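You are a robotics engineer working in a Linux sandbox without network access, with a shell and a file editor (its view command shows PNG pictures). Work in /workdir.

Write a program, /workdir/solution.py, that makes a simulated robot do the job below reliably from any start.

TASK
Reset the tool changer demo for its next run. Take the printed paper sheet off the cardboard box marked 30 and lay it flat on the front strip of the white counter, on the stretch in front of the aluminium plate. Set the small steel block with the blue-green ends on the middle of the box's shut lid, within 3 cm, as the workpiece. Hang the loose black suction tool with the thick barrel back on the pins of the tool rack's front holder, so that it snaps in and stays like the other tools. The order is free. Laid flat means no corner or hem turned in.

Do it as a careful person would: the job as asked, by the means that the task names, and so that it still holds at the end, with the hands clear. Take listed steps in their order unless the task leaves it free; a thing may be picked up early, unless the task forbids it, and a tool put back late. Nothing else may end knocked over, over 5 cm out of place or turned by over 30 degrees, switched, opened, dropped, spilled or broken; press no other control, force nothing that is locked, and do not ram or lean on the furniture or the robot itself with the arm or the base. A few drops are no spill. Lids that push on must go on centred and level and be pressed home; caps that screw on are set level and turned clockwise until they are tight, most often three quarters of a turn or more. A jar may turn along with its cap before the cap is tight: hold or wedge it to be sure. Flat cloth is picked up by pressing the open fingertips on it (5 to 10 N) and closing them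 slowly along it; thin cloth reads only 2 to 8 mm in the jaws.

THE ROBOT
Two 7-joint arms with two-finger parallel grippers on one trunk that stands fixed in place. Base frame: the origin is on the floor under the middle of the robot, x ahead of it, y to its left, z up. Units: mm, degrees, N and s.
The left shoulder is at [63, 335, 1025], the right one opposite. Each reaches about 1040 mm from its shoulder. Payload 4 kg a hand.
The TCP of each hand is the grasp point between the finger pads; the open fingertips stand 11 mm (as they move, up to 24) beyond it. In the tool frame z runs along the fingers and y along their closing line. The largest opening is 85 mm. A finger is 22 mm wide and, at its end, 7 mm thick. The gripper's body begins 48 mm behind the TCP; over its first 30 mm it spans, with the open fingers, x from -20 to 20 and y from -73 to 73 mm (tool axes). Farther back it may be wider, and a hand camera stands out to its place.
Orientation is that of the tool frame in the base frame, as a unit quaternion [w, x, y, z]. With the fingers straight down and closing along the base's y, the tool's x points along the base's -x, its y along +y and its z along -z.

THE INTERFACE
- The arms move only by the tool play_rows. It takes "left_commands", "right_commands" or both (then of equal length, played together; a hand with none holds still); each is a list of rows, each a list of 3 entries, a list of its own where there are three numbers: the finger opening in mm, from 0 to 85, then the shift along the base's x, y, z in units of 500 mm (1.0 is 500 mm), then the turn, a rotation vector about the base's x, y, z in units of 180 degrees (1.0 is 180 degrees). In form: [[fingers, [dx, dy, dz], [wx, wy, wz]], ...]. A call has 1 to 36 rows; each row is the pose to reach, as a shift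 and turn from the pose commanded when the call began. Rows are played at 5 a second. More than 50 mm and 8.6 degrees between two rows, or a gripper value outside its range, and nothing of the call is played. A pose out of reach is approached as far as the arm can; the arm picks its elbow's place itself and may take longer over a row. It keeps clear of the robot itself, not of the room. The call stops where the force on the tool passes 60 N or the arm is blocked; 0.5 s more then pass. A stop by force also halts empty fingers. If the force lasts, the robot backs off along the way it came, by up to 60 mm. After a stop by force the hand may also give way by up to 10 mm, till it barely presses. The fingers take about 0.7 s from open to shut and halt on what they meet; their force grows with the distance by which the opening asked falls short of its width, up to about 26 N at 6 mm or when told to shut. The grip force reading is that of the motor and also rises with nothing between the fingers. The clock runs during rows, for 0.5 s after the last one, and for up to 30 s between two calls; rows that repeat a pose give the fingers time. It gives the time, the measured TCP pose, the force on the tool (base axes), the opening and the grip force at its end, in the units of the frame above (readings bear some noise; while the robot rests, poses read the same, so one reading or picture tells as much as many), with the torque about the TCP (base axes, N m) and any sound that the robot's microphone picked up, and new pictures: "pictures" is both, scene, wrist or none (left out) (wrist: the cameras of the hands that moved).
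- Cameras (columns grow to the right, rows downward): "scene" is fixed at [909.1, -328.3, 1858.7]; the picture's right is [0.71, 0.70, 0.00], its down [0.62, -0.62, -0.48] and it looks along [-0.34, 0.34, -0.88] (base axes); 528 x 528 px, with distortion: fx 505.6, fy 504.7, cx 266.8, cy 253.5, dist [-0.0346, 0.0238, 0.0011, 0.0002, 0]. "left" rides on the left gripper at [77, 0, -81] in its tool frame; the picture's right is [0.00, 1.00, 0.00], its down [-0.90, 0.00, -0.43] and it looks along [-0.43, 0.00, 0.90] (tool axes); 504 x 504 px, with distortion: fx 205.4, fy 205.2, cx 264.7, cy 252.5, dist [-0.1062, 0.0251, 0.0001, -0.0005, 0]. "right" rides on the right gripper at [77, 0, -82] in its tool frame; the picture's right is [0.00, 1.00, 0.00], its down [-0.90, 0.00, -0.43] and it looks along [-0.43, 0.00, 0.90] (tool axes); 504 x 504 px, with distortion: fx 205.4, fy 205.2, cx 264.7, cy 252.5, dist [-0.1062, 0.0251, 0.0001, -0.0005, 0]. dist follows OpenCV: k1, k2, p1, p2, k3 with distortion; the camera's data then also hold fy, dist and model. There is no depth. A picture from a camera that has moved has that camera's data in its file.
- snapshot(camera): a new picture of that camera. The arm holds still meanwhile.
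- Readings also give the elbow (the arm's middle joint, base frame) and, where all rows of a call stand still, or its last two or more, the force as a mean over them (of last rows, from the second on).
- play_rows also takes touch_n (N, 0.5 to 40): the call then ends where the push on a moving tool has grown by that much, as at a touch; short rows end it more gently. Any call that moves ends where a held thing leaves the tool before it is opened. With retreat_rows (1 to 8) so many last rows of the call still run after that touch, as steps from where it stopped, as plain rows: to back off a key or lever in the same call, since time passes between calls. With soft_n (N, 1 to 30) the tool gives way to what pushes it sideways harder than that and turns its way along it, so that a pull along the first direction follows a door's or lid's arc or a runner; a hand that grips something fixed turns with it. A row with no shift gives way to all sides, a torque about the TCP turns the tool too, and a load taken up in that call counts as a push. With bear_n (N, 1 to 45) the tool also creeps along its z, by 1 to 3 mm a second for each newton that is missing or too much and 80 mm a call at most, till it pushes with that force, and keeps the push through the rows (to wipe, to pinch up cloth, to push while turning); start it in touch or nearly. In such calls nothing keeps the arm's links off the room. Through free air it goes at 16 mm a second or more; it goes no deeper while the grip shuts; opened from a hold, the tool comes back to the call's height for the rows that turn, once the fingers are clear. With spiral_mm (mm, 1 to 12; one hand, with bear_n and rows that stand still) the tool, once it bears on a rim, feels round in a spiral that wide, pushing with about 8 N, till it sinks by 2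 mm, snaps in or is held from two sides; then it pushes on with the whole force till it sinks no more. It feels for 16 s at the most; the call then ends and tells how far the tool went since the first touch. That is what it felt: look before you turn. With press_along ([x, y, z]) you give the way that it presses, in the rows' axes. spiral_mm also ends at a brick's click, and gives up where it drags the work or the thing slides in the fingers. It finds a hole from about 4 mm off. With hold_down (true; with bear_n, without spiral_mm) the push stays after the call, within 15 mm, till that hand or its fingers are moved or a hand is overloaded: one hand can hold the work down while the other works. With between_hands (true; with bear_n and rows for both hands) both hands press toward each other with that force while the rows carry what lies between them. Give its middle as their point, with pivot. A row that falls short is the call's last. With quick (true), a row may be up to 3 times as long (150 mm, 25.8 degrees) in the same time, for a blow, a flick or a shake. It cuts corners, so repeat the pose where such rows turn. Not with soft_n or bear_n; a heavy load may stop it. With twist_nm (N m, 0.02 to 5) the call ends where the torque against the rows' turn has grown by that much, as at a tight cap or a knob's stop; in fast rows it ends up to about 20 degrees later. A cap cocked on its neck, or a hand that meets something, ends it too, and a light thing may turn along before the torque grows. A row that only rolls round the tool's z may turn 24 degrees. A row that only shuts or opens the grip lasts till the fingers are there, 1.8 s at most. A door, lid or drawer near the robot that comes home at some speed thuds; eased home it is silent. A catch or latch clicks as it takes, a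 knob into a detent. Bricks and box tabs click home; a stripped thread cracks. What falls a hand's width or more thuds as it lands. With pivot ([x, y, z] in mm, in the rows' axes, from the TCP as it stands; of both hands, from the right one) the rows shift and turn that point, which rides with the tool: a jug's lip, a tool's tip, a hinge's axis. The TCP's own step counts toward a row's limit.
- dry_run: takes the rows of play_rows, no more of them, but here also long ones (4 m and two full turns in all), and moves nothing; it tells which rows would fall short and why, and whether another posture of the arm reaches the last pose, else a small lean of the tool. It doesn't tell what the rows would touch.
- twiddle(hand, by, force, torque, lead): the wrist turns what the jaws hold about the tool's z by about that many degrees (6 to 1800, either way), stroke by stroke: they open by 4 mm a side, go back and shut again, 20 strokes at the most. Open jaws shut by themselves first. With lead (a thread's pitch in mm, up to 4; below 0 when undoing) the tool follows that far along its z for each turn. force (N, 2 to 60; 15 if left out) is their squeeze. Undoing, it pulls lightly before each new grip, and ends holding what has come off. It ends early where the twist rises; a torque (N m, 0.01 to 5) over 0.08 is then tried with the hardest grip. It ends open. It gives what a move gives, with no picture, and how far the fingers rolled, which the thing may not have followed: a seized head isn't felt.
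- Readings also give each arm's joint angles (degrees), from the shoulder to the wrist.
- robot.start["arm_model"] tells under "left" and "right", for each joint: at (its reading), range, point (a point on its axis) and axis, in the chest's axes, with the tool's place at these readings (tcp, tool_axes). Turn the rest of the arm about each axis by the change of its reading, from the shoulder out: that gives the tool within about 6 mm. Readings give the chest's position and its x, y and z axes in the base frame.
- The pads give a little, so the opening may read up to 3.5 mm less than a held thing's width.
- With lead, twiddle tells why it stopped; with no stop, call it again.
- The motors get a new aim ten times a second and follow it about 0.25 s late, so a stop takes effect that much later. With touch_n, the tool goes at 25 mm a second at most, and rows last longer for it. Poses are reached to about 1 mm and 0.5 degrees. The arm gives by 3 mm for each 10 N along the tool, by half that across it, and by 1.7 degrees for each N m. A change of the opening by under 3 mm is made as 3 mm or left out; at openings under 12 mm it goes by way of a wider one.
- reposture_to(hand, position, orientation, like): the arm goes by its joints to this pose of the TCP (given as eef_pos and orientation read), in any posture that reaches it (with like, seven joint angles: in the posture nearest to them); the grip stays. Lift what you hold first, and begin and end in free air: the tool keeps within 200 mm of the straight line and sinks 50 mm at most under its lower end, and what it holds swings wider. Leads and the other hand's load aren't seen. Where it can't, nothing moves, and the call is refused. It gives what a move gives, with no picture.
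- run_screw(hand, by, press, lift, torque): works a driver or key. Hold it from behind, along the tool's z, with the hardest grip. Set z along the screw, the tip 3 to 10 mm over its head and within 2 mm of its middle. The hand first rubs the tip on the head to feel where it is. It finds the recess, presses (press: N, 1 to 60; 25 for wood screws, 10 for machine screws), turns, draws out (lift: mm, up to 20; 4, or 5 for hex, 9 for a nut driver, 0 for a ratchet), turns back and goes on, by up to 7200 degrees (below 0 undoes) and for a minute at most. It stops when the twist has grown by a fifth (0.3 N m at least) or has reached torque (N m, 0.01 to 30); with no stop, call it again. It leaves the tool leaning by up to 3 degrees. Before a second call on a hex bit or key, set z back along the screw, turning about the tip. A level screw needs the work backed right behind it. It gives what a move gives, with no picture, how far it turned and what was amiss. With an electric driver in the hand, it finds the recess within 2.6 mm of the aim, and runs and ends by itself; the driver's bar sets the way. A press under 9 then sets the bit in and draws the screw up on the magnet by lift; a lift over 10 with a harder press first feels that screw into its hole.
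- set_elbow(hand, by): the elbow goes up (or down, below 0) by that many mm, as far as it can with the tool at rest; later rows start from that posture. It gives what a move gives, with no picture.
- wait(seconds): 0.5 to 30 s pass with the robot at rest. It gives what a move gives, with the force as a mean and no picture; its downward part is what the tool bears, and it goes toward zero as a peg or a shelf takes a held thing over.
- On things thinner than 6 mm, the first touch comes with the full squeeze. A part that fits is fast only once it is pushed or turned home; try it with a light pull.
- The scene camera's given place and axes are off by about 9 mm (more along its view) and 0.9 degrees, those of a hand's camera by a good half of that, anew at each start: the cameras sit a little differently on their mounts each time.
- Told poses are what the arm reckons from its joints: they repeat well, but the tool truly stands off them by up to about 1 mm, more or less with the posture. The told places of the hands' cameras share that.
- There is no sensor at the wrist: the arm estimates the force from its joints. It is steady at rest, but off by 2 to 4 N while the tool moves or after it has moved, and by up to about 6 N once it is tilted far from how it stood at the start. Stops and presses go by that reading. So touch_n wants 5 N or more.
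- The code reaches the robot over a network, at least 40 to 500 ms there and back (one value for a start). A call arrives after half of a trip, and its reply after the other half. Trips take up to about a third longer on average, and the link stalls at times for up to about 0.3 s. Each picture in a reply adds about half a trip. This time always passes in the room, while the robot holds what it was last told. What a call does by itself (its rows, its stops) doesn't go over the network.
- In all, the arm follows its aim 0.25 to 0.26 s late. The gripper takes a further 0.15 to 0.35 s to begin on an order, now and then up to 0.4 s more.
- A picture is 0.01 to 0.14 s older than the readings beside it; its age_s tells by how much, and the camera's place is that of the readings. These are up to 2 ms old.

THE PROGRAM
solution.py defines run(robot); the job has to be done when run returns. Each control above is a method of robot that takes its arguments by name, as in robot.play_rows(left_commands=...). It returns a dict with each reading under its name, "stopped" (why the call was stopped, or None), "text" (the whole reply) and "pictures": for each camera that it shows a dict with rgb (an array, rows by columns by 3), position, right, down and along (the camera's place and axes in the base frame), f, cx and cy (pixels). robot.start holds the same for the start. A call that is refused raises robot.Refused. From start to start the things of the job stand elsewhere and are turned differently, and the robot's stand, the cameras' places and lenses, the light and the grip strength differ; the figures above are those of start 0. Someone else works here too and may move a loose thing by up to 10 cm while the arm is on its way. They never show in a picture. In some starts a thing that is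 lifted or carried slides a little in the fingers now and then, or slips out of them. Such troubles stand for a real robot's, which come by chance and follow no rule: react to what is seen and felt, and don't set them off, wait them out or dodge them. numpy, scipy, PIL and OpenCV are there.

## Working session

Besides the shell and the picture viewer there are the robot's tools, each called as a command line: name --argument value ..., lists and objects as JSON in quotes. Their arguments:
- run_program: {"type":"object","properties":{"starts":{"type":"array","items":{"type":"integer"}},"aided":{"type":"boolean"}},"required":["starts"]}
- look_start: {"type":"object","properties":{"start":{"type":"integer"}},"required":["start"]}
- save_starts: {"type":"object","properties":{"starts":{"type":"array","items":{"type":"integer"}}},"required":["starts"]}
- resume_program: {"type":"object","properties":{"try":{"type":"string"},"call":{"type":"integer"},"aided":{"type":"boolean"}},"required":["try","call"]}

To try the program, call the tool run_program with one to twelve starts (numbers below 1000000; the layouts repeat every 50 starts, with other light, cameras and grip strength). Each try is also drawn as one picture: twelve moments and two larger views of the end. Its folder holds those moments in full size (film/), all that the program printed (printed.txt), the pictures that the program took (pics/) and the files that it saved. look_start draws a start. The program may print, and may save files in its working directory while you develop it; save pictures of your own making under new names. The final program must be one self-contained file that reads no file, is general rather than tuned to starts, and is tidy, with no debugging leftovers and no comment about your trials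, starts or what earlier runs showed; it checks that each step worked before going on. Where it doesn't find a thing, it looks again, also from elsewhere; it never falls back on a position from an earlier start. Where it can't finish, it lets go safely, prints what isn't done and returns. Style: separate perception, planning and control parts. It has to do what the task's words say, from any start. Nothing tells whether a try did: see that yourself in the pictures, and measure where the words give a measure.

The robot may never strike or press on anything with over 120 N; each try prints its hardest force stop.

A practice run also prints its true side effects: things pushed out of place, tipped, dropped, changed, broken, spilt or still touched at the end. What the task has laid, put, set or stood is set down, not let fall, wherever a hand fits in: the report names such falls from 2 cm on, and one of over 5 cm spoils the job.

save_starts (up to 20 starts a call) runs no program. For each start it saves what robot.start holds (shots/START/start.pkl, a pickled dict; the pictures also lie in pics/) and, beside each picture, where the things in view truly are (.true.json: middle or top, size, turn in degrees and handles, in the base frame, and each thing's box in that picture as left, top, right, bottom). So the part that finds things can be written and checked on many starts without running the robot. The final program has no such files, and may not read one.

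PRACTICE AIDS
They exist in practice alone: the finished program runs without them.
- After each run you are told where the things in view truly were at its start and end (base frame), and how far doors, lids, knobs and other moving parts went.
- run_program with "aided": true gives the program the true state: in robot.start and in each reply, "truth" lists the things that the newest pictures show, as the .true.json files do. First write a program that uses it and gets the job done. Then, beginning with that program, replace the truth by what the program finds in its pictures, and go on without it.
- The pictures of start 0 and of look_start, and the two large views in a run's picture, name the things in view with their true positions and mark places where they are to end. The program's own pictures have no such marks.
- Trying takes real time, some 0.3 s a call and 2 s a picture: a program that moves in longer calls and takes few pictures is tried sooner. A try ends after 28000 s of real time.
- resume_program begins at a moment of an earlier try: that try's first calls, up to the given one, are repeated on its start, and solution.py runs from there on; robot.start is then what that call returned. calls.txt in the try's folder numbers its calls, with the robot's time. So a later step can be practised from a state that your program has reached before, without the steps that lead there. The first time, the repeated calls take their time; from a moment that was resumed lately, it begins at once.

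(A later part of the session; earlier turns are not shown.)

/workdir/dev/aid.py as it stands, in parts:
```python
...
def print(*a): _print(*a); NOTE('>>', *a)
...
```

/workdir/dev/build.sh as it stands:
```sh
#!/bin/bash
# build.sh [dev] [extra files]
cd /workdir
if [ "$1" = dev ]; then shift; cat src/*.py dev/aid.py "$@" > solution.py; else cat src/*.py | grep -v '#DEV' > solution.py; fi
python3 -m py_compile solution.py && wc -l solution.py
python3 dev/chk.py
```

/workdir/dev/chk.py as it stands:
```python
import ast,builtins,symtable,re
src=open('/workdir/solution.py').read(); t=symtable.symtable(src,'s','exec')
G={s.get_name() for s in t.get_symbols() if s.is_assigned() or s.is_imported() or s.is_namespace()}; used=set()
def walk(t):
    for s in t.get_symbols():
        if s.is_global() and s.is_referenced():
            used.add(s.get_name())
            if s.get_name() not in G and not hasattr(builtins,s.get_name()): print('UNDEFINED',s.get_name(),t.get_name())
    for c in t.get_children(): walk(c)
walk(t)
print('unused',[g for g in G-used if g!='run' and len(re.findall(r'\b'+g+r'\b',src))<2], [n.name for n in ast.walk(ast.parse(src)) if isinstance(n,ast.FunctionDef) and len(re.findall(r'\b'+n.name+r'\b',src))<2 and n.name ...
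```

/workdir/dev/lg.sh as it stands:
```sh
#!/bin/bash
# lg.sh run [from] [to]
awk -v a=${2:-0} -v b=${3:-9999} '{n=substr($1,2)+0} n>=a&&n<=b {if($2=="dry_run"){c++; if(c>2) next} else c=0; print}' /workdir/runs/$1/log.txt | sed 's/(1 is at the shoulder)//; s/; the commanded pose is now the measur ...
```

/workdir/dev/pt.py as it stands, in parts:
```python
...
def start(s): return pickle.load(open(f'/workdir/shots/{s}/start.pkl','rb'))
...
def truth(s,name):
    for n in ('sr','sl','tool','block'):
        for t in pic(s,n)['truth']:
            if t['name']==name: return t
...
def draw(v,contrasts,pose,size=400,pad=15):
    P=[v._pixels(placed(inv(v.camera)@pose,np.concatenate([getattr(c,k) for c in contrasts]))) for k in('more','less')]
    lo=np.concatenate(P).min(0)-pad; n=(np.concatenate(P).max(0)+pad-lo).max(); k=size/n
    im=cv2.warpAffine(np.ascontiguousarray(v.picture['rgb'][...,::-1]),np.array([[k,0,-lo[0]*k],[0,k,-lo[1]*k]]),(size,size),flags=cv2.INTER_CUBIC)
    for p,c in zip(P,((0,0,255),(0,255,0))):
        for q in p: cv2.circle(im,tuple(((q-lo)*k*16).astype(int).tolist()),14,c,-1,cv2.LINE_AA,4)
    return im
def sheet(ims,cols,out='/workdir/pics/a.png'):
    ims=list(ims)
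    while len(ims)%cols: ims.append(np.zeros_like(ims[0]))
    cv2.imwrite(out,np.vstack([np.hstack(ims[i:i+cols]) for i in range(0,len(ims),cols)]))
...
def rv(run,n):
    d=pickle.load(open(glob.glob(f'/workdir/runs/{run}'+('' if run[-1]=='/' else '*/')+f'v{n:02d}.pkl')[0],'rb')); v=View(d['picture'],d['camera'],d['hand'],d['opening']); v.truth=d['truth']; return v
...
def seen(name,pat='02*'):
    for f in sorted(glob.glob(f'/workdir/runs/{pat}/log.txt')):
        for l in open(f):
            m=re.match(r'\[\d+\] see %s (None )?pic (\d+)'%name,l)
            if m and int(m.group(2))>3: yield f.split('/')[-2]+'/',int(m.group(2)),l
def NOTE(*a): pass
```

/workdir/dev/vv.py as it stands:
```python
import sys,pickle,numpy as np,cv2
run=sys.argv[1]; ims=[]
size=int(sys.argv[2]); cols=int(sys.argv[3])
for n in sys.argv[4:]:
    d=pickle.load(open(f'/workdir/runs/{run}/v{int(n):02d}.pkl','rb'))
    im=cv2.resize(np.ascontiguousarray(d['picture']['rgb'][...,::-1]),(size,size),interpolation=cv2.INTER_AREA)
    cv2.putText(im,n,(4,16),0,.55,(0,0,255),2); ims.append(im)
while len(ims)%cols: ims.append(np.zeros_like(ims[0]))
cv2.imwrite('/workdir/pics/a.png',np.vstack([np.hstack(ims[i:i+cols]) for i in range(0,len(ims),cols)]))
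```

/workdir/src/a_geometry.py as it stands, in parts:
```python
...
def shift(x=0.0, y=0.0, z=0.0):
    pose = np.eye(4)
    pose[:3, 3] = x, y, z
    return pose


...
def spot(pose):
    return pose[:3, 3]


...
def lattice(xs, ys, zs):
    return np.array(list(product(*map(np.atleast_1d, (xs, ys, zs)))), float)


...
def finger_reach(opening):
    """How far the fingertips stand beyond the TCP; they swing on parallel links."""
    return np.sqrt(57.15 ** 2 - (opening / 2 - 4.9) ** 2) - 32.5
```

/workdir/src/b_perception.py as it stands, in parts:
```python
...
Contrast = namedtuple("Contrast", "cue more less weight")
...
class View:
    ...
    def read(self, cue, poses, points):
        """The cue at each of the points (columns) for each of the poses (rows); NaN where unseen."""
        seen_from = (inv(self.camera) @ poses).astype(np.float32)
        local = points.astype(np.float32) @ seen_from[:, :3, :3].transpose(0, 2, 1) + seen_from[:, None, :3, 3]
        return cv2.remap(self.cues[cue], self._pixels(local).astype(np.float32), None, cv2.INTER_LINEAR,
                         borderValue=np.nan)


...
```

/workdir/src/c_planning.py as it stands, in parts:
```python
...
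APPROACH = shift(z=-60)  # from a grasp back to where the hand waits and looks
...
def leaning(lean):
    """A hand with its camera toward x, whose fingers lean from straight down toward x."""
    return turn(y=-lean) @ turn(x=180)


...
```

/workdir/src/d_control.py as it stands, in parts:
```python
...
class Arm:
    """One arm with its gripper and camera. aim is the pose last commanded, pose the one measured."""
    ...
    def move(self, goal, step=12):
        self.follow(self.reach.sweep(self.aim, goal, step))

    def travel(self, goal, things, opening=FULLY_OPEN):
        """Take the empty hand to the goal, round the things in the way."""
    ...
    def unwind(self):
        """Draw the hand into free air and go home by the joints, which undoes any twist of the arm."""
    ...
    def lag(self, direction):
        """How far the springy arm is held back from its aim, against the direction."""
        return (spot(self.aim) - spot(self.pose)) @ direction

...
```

```bash
cd /workdir; dev/lg.sh 024_start9 90 165 | grep -v "see box\|None"; dev/lg.sh 024_start1 183 246 | grep -v "box\|block"; python3 - <<'E'
exec(open('/workdir/dev/pt.py').read())
for r,n,l in seen('sheet','02[34]*'):
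    t=rv(r,n).truth['printed paper sheet']
    if t['centre'][2]<900: print(r[9:-1],t['top_z'],t['lies_open'],end='; ')
E
python3 dev/vv.py 024_start9 420 3 17 20 26
```

```text
[96] see block pic 19 [0.52, 0.5, 0.71, 0.92] [ 788.8 -219.8 859. ] yaw -268.78 err [-1.2 0.2 0. ] (-90.0, 0)
[97] transfer 37.50 right [ 0. 6.3 27. -27.4 -27.4 -86.9] [796.3 95.4 918. 0. 0. 90. ]
[100] there block 0.90 0.61 2.13
[101] in 0.64 0.18
[102] grip 50.00
[104] play_rows stopped in row 5 (right hand): the held thing left the tool
[104] >> Setback: stopped in row 5 (right hand): the held thing left the tool.
[116] see block pic 22 [0.91] [ 787.5 -211.2 859. ] yaw -95.02 err [-2.5 0.8 0. ] (-95.0, 0)
[117] transfer 37.50 right [ -0. -6.3 27. 27.4 -27.4 86.9] [795.9 95.2 918. -0. -0. -90. ]
[120] there block 0.90 1.86 2.47
[121] in 0.38 0.20
[122] grip 50.00
[124] play_rows stopped in row 5 (right hand): the held thing left the tool
[124] >> Setback: stopped in row 5 (right hand): the held thing left the tool.
[136] see block pic 25 [0.92] [ 782.9 -201.9 859. ] yaw -97.35 err [-2.1 1.1 0. ] (-99.0, 0)
[137] transfer 151.04 right [ -0. -2.8 26.7 11.8 -11.8 89.4] [ 555.9 -139.5 850. -0. -0. -133.9]
[140] there block 0.89 2.56 1.78
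[141] in 0.61 0.08
[142] grip 50.00
[144] play_rows stopped in row 5 (right hand): the held thing left the tool
[144] >> Setback: stopped in row 5 (right hand): the held thing left the tool.
[158] see block pic 28 [0.92] [ 796.2 -189.9 859. ] yaw 76.40 err [-2.8 1.1 0. ] (-103.0, 0)
[159] transfer 17.50 right [ -6.3 0. 27. -0. -35. -0. ] [795.8 95.3 918. 0. 0. -0. ]
[162] there block 0.87 3.10 1.40
[163] in 0.31 0.16
[164] grip 46.80
[165] >> Setback: no free way for the block.
[184] see tool pic 27 [0.58] [ 818.3 -121.4 1051.2] yaw -4.05 roll -0.48 pitch 45.66 err [-0.7 -1.4 0.2] (86.0, 45)
[184] in hand [ 0.1 -0.2 -0.3 0.7 -0.7 -0.2]
[184] ready [ 0.1 -0.9 21.6 0.7 -0.8 -0.3]
[186] see tool pic 28 [0.58] [ 819.5 -105. 1037.3] yaw -3.50 roll 0.03 pitch 45.05 err [-1.5 -1. 0.3] (87.0, 45)
[186] in hand [-0. -0.5 -0.3 0.5 -0.9 -0.2]
[186] ready [-0.1 0.9 -0.3 0. 0.1 0.1]
[188] see tool pic 29 [0.57] [ 819.2 -106.4 1036.9] yaw -3.65 roll 0.24 pitch 45.01 err [-0.8 -1.4 0.9] (87.0, 45)
[188] in hand [-0.2 -0.1 -0. 0.5 -0.7 -0.3]
[188] ready [-0.3 -0.4 0.5 0. 0.2 -0. ]
[189] feel 0 -0.49 -0.03 15.53
[190] feel 1.50 -0.09 0.06 15.59
[191] feel 2.50 0.72 -0.12 15.62
[192] feel 3.50 -1.34 0.58 8.28
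[193] push 0 2.83
[194] force 19.16
[194] push 12 2.48
[195] play_rows heard: snap
[195] force 23.00
[195] push 18 0.91
[197] see tool pic 30 [0.55] [ 819.4 -93.4 1026. ] yaw -2.76 roll 0.51 pitch 45.11 err [-0.6 -1.4 0. ] (87.0, 45)
[197] in hand [-0.3 -0.3 0.3 0.8 0.9 0.2]
[197] seated [-1.2 1.1 1.6 0.1 1.1 0.6]
[207] see tool pic 31 [0.65] [ 818.5 -92.1 1026.6] yaw -3.55 roll 0.69 pitch 45.74 err [-1.5 -0.1 0.6] (87.0, 45)
[212] see sheet pic 32 [0.28, 0.63] [573.3 97.2 850. ] yaw 0.11 err [ 2.3 -0.8 -2. ] 
[222] see tool pic 34 [0.63] [ 817.9 -91.9 1027.4] yaw -4.37 roll 1.03 pitch 45.55 err [-2.1 0.1 1.4] (87.0, 45)
[225] in 0.39 0.19
[226] grip 46.80
[227] push 0 0.39
[228] force 18.85
[228] push 12 0.39
[229] force 26.11
[229] push 18 0.18
[230] force 29.98
[230] push 22 0.03
[231] force 32.63
[231] push 26 -1.76
[232] force 38.52
[232] push 32 -2.84
[234] see tool pic 35 [0.6] [ 819.1 -93.4 1026.4] yaw -3.42 roll 0.70 pitch 45.11 err [-0.9 -1.4 0.4] (87.0, 45)
[234] in hand [-2.2 1.6 4.7 0.2 1.5 -0.1]
[234] seated [-1.2 1.3 1.9 0.1 0.8 0.1]
[244] see tool pic 36 [0.63] [ 818.5 -92.2 1026.8] yaw -3.68 roll 0.73 pitch 45.64 err [-1.5 -0.2 0.8] (87.0, 45)
[246] >> Done: the sheet is laid flat on the counter's front strip
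[246] >> Done: the suction tool is snapped onto the rack's front holder
[246] cpu 24.44
0 857.0 1.0; 0 857.0 1.0; 32 852.0 1.0; 32 852.0 1.0; 37 854.0 1.0; 37 854.0 1.0; 43 852.0 1.0; 43 852.0 1.0; 9 852.0 1.0; 9 852.0 1.0; 1 859.0 1.0; 1 859.0 1.0; 18 852.0 1.0; 18 852.0 1.0; 21 855.0 1.0; 21 855.0 1.0; 27 855.0 1.0; 27 855.0 1.0; 6 852.0 1.0; 6 852.0 1.0; 9 854.0 1.0; 9 854.0 1.0; 
```

View /workdir/pics/a.png

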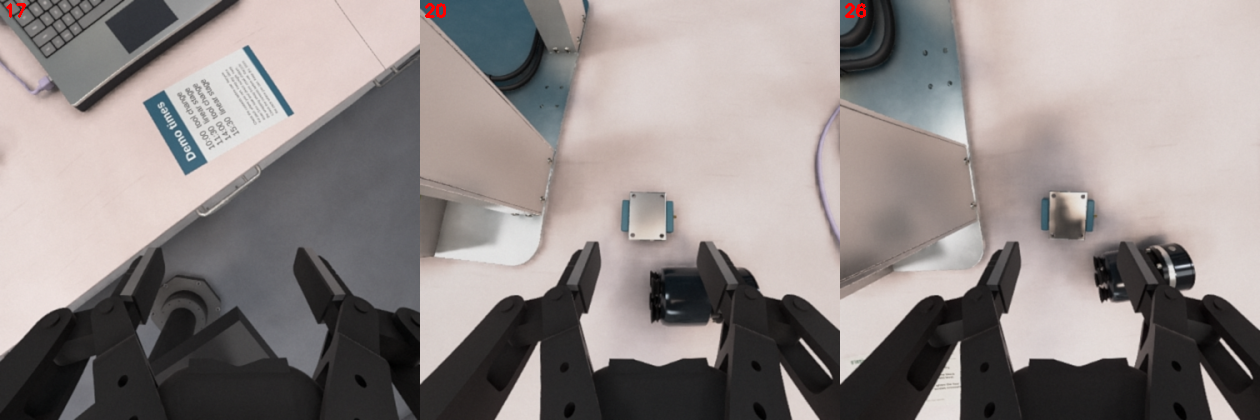

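```bash
cd /workdir; python3 - <<'E'
exec(open('/workdir/dev/pt.py').read())
ims=[]
for s in (1,21,27):
  for r,n,l in list(seen('sheet',f'024_start{s}'))[-3:-1]:
    v=rv(r,n); t=v.truth['printed paper sheet']; print(r,n,t['top_z'],np.array(t['own_corners'])[:,2],t['centre'])
    c=Contrast('x',lattice((-60,60),(-90,90),0),lattice(0,0,0),1)
    ims.append(draw(v,[c],shift(*t['centre']),420,5))
sheet(ims[::2]+ims[1::2],3)
E
```

```text
024_start1/ 14 921.0 [901. 908. 921. 919.] [763.0, 147.0, 917.0]
024_start1/ 15 859.0 [850. 851. 850. 850.] [571.0, 98.0, 852.0]
024_start21/ 13 919.0 [912. 914. 918. 919.] [754.0, 93.0, 918.0]
024_start21/ 14 855.0 [854. 851. 850. 851.] [566.0, 50.0, 851.0]
024_start27/ 14 919.0 [909. 912. 918. 919.] [710.0, 42.0, 917.0]
024_start27/ 15 855.0 [850. 851. 850. 851.] [517.0, 1.0, 851.0]
```

View /workdir/pics/a.png

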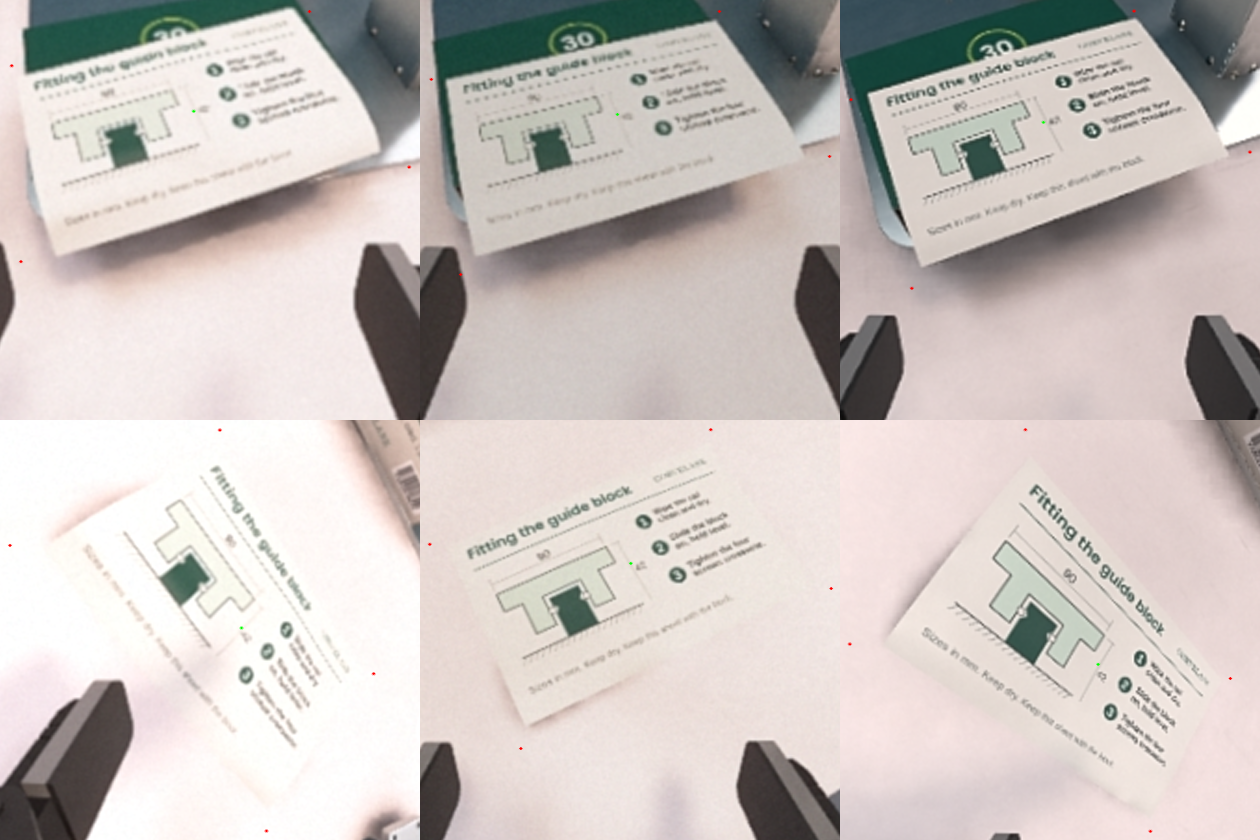

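```bash
cd /workdir; cat > dev/x1.py <<'E'
def _run(robot):
    import os
    arm = Arm(robot,'left'); arm.unwind()
    T={t['name']:t for t in robot.start['truth']}; b=T['small sample block']['centre']
    lagw,dx,lean,op,step={675:(2.5,0,35,60,4),688:(2.5,30,35,60,4),532:(4,30,35,60,2),452:(1.5,30,35,85,2)}[int(b[0])]
    def tr(tag):
        t={t['name']:t for t in robot.snapshot(camera='left')['truth']}['printed paper sheet']
        f=robot.wait(seconds=0.5)['left_contact_force']
        NOTE(tag,spot(arm.aim)-spot(press),spot(arm.pose)-spot(arm.aim),np.array(f),np.array(t['centre'])-c,np.array(t['own_corners'])[:,2]-918,t['top_z']-918)
    c=np.array(T['printed paper sheet']['centre']); NOTE(lagw,dx,lean,op,step,os.getcwd())
    press = shift(*c+(dx,0,0)) @ leaning(lean) @ shift(8, 0, -finger_reach(op))
    arm.travel(press @ APPROACH, {}, op); arm.move(shift(z=8) @ press); tr('above')
    for _ in range(14):
        arm.move(shift(z=-1)@arm.aim)
        if arm.lag((0,0,-1))>lagw-0.5: break
    tr('press')
    for k in range(4):
        arm.move(shift(x=-10)@arm.aim,step=step); tr('slide')
    arm.move(shift(z=20)@arm.aim,step=4); tr('up')
E
dev/build.sh dev dev/x1.py
```

```text
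1355 solution.py
unused [] []
```

run_program --starts '[1,21,27,0]' --aided true

```text
start 1: the program ran to its end; ended at 44 s after 33 calls; force stops 0; side effects: none; picture: runs/025_start1/film.png
truly, at the start (base frame, mm): printed paper sheet middle [795.0, 145.0, 918.0], its own corners [[741.0, 227.0, 918.0], [742.0, 63.0, 920.0], [849.0, 63.0, 918.0], [848.0, 228.0, 919.0]], 100% lying open; counter front strip top [555.0, 170.0, 850.0], turned -90.0 degrees; small sample block middle [675.0, 3.0, 859.0], turned 76.0 degrees; box top top [796.0, 145.0, 918.0], turned -90.0 degrees; front tool holder middle [823.0, -40.0, 1028.0], turned 87.0 degrees
truly, at the end (base frame, mm): printed paper sheet middle [767.0, 142.0, 918.0], its own corners [[716.0, 226.0, 916.0], [712.0, 61.0, 918.0], [818.0, 59.0, 918.0], [823.0, 224.0, 919.0]], 100% lying open; counter front strip top [555.0, 170.0, 850.0], turned -90.0 degrees; small sample block middle [675.0, 3.0, 859.0], turned 76.0 degrees; box top top [795.0, 145.0, 918.0], turned -90.0 degrees; front tool holder middle [823.0, -40.0, 1028.0], turned 87.0 degrees; white cardboard box lid middle [791.0, 145.0, 916.0], turned to -0.0 degrees (shut 0.0, open 165.0); white cardboard box middle [795.0, 145.0, 886.0], turned -90.0 degrees; dark laptop right key middle [821.0, 338.0, 868.0], slid to -0.0 (shut 0.0, open 2.0); dark laptop end key middle [840.0, 339.0, 868.0], slid to -0.0 (shut 0.0, open 2.0); brass round connector middle [949.0, 55.0, 863.0], turned 1.0 degrees; dark laptop down key middle [820.0, 356.0, 868.0], slid to -0.0 (shut 0.0, open 2.0); dark laptop pgdn key middle [858.0, 339.0, 868.0], slid to -0.0 (shut 0.0, open 2.0); dark laptop pgup key middle [877.0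, 340.0, 868.0], slid to -0.0 (shut 0.0, open 2.0); silver round connector middle [968.0, 54.0, 863.0], turned -5.0 degrees; dark laptop up key middle [820.0, 374.0, 868.0], slid to -0.0 (shut 0.0, open 2.0); dark laptop shift key middle [838.0, 372.0, 868.0], slid to -0.0 (shut 0.0, open 2.0)
truly, parts that move: white cardboard box lid turns from 0 (shut) to 165 (open) degrees: -0 at the start, -0 to -0 on the way, -0 at the end; dark laptop right key slides from 0 (shut) to 2 (open) mm: -0 at the start, -0 to -0 on the way, -0 at the end; dark laptop end key slides from 0 (shut) to 2 (open) mm: -0 at the start, -0 to -0 on the way, -0 at the end; dark laptop pgdn key slides from 0 (shut) to 2 (open) mm: -0 at the start, -0 to -0 on the way, -0 at the end; dark laptop down key slides from 0 (shut) to 2 (open) mm: -0 at the start, -0 to -0 on the way, -0 at the end; dark laptop pgup key slides from 0 (shut) to 2 (open) mm: -0 at the start, -0 to -0 on the way, -0 at the end; dark laptop up key slides from 0 (shut) to 2 (open) mm: -0 at the start, -0 to -0 on the way, -0 at the end; dark laptop home key slides from 0 (shut) to 2 (open) mm: -0 at the start, -0 to -0 on the way, -0 at the end

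start 21: the program ran to its end; ended at 43 s after 33 calls; force stops 0; side effects: none; picture: runs/025_start21/film.png
truly, at the start (base frame, mm): printed paper sheet middle [795.0, 95.0, 918.0], its own corners [[741.0, 177.0, 918.0], [742.0, 13.0, 920.0], [849.0, 13.0, 918.0], [848.0, 178.0, 919.0]], 100% lying open; counter front strip top [555.0, 120.0, 850.0], turned -90.0 degrees; small sample block middle [688.0, -385.0, 859.0], turned 137.0 degrees; box top top [796.0, 95.0, 918.0], turned -90.0 degrees; front tool holder middle [823.0, -90.0, 1028.0], turned 87.0 degrees
truly, at the end (base frame, mm): printed paper sheet middle [770.0, 92.0, 918.0], its own corners [[717.0, 175.0, 918.0], [716.0, 10.0, 920.0], [823.0, 9.0, 918.0], [824.0, 174.0, 919.0]], 100% lying open; counter front strip top [555.0, 120.0, 850.0], turned -90.0 degrees; small sample block middle [688.0, -385.0, 859.0], turned 137.0 degrees; box top top [795.0, 95.0, 918.0], turned -90.0 degrees; front tool holder middle [823.0, -90.0, 1028.0], turned 87.0 degrees; white cardboard box lid middle [791.0, 95.0, 916.0], turned to -0.0 degrees (shut 0.0, open 165.0); white cardboard box middle [795.0, 95.0, 886.0], turned -90.0 degrees; brass round connector middle [949.0, 5.0, 863.0], turned 1.0 degrees; dark laptop right key middle [821.0, 288.0, 868.0], slid to -0.0 (shut 0.0, open 2.0); dark laptop end key middle [840.0, 289.0, 868.0], slid to -0.0 (shut 0.0, open 2.0); silver round connector middle [968.0, 4.0, 863.0], turned -5.0 degrees; dark laptop pgdn key middle [858.0, 289.0, 868.0], slid to -0.0 (shut 0.0, open 2.0); dark laptop down key middle [820.0, 306.0, 868.0], slid to -0.0 (shut 0.0, open 2.0); dark laptop pgup key middle [877.0, 290.0, 868.0], slid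 to -0.0 (shut 0.0, open 2.0); dark laptop home key middle [896.0, 291.0, 868.0], slid to -0.0 (shut 0.0, open 2.0); dark laptop up key middle [820.0, 324.0, 868.0], slid to -0.0 (shut 0.0, open 2.0)
truly, parts that move: white cardboard box lid turns from 0 (shut) to 165 (open) degrees: -0 at the start, -0 to -0 on the way, -0 at the end; dark laptop right key slides from 0 (shut) to 2 (open) mm: -0 at the start, -0 to -0 on the way, -0 at the end; dark laptop end key slides from 0 (shut) to 2 (open) mm: -0 at the start, -0 to -0 on the way, -0 at the end; dark laptop pgdn key slides from 0 (shut) to 2 (open) mm: -0 at the start, -0 to -0 on the way, -0 at the end; dark laptop down key slides from 0 (shut) to 2 (open) mm: -0 at the start, -0 to -0 on the way, -0 at the end; dark laptop pgup key slides from 0 (shut) to 2 (open) mm: -0 at the start, -0 to -0 on the way, -0 at the end; dark laptop home key slides from 0 (shut) to 2 (open) mm: -0 at the start, -0 to -0 on the way, -0 at the end; dark laptop delete key slides from 0 (shut) to 2 (open) mm: -0 at the start, -0 to -0 on the way, -0 at the end

start 27: the program ran to its end; ended at 42 s after 34 calls; force stops 0; side effects: none; picture: runs/025_start27/film.png
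truly, at the start (base frame, mm): printed paper sheet middle [745.0, 45.0, 918.0], its own corners [[691.0, 127.0, 918.0], [692.0, -37.0, 920.0], [799.0, -37.0, 918.0], [798.0, 128.0, 919.0]], 100% lying open; counter front strip top [505.0, 70.0, 850.0], turned -90.0 degrees; small sample block middle [532.0, 106.0, 859.0], turned 179.0 degrees; box top top [746.0, 45.0, 918.0], turned -90.0 degrees; front tool holder middle [773.0, -140.0, 1028.0], turned 87.0 degrees
truly, at the end (base frame, mm): printed paper sheet middle [714.0, 42.0, 918.0], its own corners [[658.0, 123.0, 917.0], [663.0, -42.0, 916.0], [770.0, -39.0, 918.0], [765.0, 126.0, 919.0]], 100% lying open; counter front strip top [505.0, 70.0, 850.0], turned -90.0 degrees; small sample block middle [532.0, 106.0, 859.0], turned 179.0 degrees; box top top [745.0, 45.0, 918.0], turned -90.0 degrees; front tool holder middle [773.0, -140.0, 1028.0], turned 87.0 degrees; white cardboard box lid middle [741.0, 45.0, 916.0], turned to -0.0 degrees (shut 0.0, open 165.0); white cardboard box middle [745.0, 45.0, 886.0], turned -90.0 degrees; brass round connector middle [899.0, -45.0, 863.0], turned 1.0 degrees; dark laptop right key middle [771.0, 238.0, 868.0], slid to -0.0 (shut 0.0, open 2.0); dark laptop end key middle [790.0, 239.0, 868.0], slid to -0.0 (shut 0.0, open 2.0); dark laptop pgdn key middle [808.0, 239.0, 868.0], slid to -0.0 (shut 0.0, open 2.0); silver round connector middle [918.0, -46.0, 863.0], turned -5.0 degrees; dark laptop down key middle [770.0, 256.0, 868.0], slid to -0.0 (shut 0.0, open 2.0); dark laptop pgup key middle [827.0, 240.0, 868.0], slid to -0.0 (shut 0.0, open 2.0); dark laptop home key middle [846.0, 241.0, 868.0], slid to -0.0 (shut 0.0, open 2.0); dark laptop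 up key middle [770.0, 274.0, 868.0], slid to -0.0 (shut 0.0, open 2.0)
truly, parts that move: white cardboard box lid turns from 0 (shut) to 165 (open) degrees: -0 at the start, -0 to -0 on the way, -0 at the end; dark laptop right key slides from 0 (shut) to 2 (open) mm: -0 at the start, -0 to -0 on the way, -0 at the end; dark laptop end key slides from 0 (shut) to 2 (open) mm: -0 at the start, -0 to -0 on the way, -0 at the end; dark laptop pgdn key slides from 0 (shut) to 2 (open) mm: -0 at the start, -0 to -0 on the way, -0 at the end; dark laptop down key slides from 0 (shut) to 2 (open) mm: -0 at the start, -0 to -0 on the way, -0 at the end; dark laptop pgup key slides from 0 (shut) to 2 (open) mm: -0 at the start, -0 to -0 on the way, -0 at the end; dark laptop home key slides from 0 (shut) to 2 (open) mm: -0 at the start, -0 to -0 on the way, -0 at the end; dark laptop delete key slides from 0 (shut) to 2 (open) mm: -0 at the start, -0 to -0 on the way, -0 at the end

start 0: the program ran to its end; ended at 42 s after 31 calls; force stops 0; side effects: none; picture: runs/025_start0/film.png
truly, at the start (base frame, mm): printed paper sheet middle [795.0, 145.0, 918.0], its own corners [[741.0, 228.0, 918.0], [742.0, 63.0, 920.0], [849.0, 63.0, 918.0], [848.0, 228.0, 919.0]], 100% lying open; counter front strip top [555.0, 170.0, 850.0], turned -90.0 degrees; small sample block middle [452.0, 1.0, 859.0], turned -173.0 degrees; box top top [796.0, 145.0, 918.0], turned -90.0 degrees; front tool holder middle [823.0, -40.0, 1028.0], turned 87.0 degrees
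truly, at the end (base frame, mm): printed paper sheet middle [755.0, 145.0, 918.0], its own corners [[701.0, 227.0, 916.0], [703.0, 62.0, 919.0], [810.0, 64.0, 918.0], [808.0, 229.0, 919.0]], 100% lying open; counter front strip top [555.0, 170.0, 850.0], turned -90.0 degrees; small sample block middle [452.0, 1.0, 859.0], turned -173.0 degrees; box top top [795.0, 145.0, 918.0], turned -90.0 degrees; front tool holder middle [823.0, -40.0, 1028.0], turned 87.0 degrees; white cardboard box lid middle [791.0, 145.0, 916.0], turned to -0.0 degrees (shut 0.0, open 165.0); white cardboard box middle [795.0, 145.0, 886.0], turned -90.0 degrees; brass round connector middle [949.0, 55.0, 863.0], turned 1.0 degrees; dark laptop right key middle [821.0, 338.0, 868.0], slid to -0.0 (shut 0.0, open 2.0); dark laptop end key middle [840.0, 339.0, 868.0], slid to -0.0 (shut 0.0, open 2.0); silver round connector middle [968.0, 54.0, 863.0], turned -5.0 degrees; dark laptop pgdn key middle [858.0, 339.0, 868.0], slid to -0.0 (shut 0.0, open 2.0); dark laptop down key middle [820.0, 356.0, 868.0], slid to -0.0 (shut 0.0, open 2.0); dark laptop pgup key middle [877.0, 340.0, 868.0], slid to -0.0 (shut 0.0, open 2.0); dark laptop home key middle [896.0, 341.0, 868.0], slid to -0.0 (shut 0.0, open 2.0); dark laptop up key middle [820.0, 374.0, 868.0], slid to -0.0 (shut 0.0, open 2.0)
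truly, parts that move: white cardboard box lid turns from 0 (shut) to 165 (open) degrees: -0 at the start, -0 to -0 on the way, -0 at the end; dark laptop right key slides from 0 (shut) to 2 (open) mm: -0 at the start, -0 to -0 on the way, -0 at the end; dark laptop end key slides from 0 (shut) to 2 (open) mm: -0 at the start, -0 to -0 on the way, -0 at the end; dark laptop pgdn key slides from 0 (shut) to 2 (open) mm: -0 at the start, -0 to -0 on the way, -0 at the end; dark laptop down key slides from 0 (shut) to 2 (open) mm: -0 at the start, -0 to -0 on the way, -0 at the end; dark laptop pgup key slides from 0 (shut) to 2 (open) mm: -0 at the start, -0 to -0 on the way, -0 at the end; dark laptop home key slides from 0 (shut) to 2 (open) mm: -0 at the start, -0 to -0 on the way, -0 at the end; dark laptop delete key slides from 0 (shut) to 2 (open) mm: -0 at the start, -0 to -0 on the way, -0 at the end
```

```bash
cd /workdir; for s in 1 21 27 0; do dev/lg.sh 025_start$s | sed 's/\.\([] ]\)/\1/g; s/^\[[0-9]*\] //'; done
```

```text
2.50 0 35 60 4 /workdir/runs/025_start1
above [0 0 8] [ 0.2 0.8 -0.1] [-1.5 0.6 -1.2] [0 0 0] [0 2 0 1] 2.00
press [ 0 0 -1] [ 0.1 -0.3 2.9] [-0.5 1.2 3.3] [0 0 0] [0 2 0 1] 2.00
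slide [-10 0 -1] [ 0.8 -0.5 4.2] [-3.6 1.5 4.4] [-1 0 0] [0 1 0 0] 1.00
slide [-20 0 -1] [ 0.7 -0.1 3.2] [-0.7 0.2 4.7] [-6 -3 0] [-1 1 0 1] 2.00
slide [-30 0 -1] [ 1 -0.1 3.2] [1.3 0.3 4.3] [-16 -3 0] [-2 0 0 1] 1.00
slide [-40 0 -1] [1 0.3 3.1] [ 1.3 -0.6 4.7] [-26 -3 0] [-2 0 0 1] 1.00
up [-40 0 19] [-0.2 -0.2 0.7] [-1.3 -0.4 -2.3] [-28 -3 0] [-2 0 0 1] 1.00
cpu 0.77
2.50 30 35 60 4 /workdir/runs/025_start21
above [0 0 8] [-0.2 0.4 -0.3] [-0.6 0 2.1] [0 0 0] [0 2 0 1] 2.00
press [ 0 0 -1] [-0 0 2.2] [-1.3 0.3 4.5] [0 0 0] [0 2 0 1] 2.00
slide [-10 0 -1] [0.3 0.5 2.9] [3.9 0 9.7] [-6 0 0] [0 2 0 1] 2.00
slide [-20 0 -1] [ 0.5 -0.8 3.2] [ 0.9 -1.3 2 ] [-12 -1 0] [0 2 0 1] 2.00
slide [-30 0 -1] [-0 0.3 2.1] [ 2.5 -0.4 7.3] [-13 -3 0] [0 2 0 1] 2.00
slide [-40 0 -1] [0.2 0 2.5] [2.8 0.5 7.7] [-23 -3 0] [0 2 0 1] 2.00
up [-40 0 19] [-0.2 -0.2 0.7] [ 0.1 -0.4 -0.5] [-25 -3 0] [0 2 0 1] 2.00
cpu 0.80
4 30 35 60 2 /workdir/runs/025_start27
above [0 0 8] [-0 0.4 0.2] [-1.3 1.1 -0.9] [0 0 0] [0 2 0 1] 2.00
press [ 0 0 -2] [-0 0.2 4.1] [-1.5 2 4.8] [0 0 0] [0 2 0 1] 2.00
slide [-10 0 -2] [ 1.2 -0.5 5.1] [-0.1 1.2 5.4] [-7 -1 0] [0 2 0 1] 2.00
slide [-20 0 -2] [ 1.5 -0.1 5.1] [1.4 1.3 4.7] [-16 -1 0] [0 2 0 1] 2.00
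slide [-30 0 -2] [ 1.1 -0.6 5 ] [-0.6 2.2 2.6] [-26 -1 0] [1 1 0 0] 1.00
slide [-40 0 -2] [ 0.3 -0.1 4.3] [-1.2 1.4 5.9] [-30 -2 1] [1 4 0 1] 4.00
up [-40 0 18] [ 0.1 0.3 -0.3] [-1.7 0.9 -1.7] [-31 -3 0] [-1 -2 0 1] 1.00
cpu 0.77
1.50 30 35 85 2 /workdir/runs/025_start0
above [0 0 8] [-0.2 0.4 0.1] [-1.2 -0.9 0.3] [0 0 0] [0 2 0 1] 2.00
press [0 0 1] [-0.2 0.2 1.4] [-1.1 -0.8 4.3] [0 0 0] [0 2 0 1] 2.00
slide [-10 0 1] [0.4 0.4 1.9] [ 0.2 -0.4 3.8] [-9 0 0] [0 2 0 1] 2.00
slide [-20 0 1] [0.4 0.6 1.6] [ 0.4 -0.1 4.7] [-19 1 0] [0 2 0 1] 2.00
slide [-30 0 1] [0.2 0 1.9] [-0.1 0.7 5.1] [-29 0 0] [0 2 0 1] 2.00
slide [-40 0 1] [0.8 0.3 1.7] [ 1.2 -0.2 5.3] [-38 0 0] [-2 1 0 1] 1.00
up [-40 0 21] [-0.2 -0.2 0.1] [ 0.2 -0.2 0.2] [-40 0 0] [-2 1 0 1] 1.00
cpu 0.80
```

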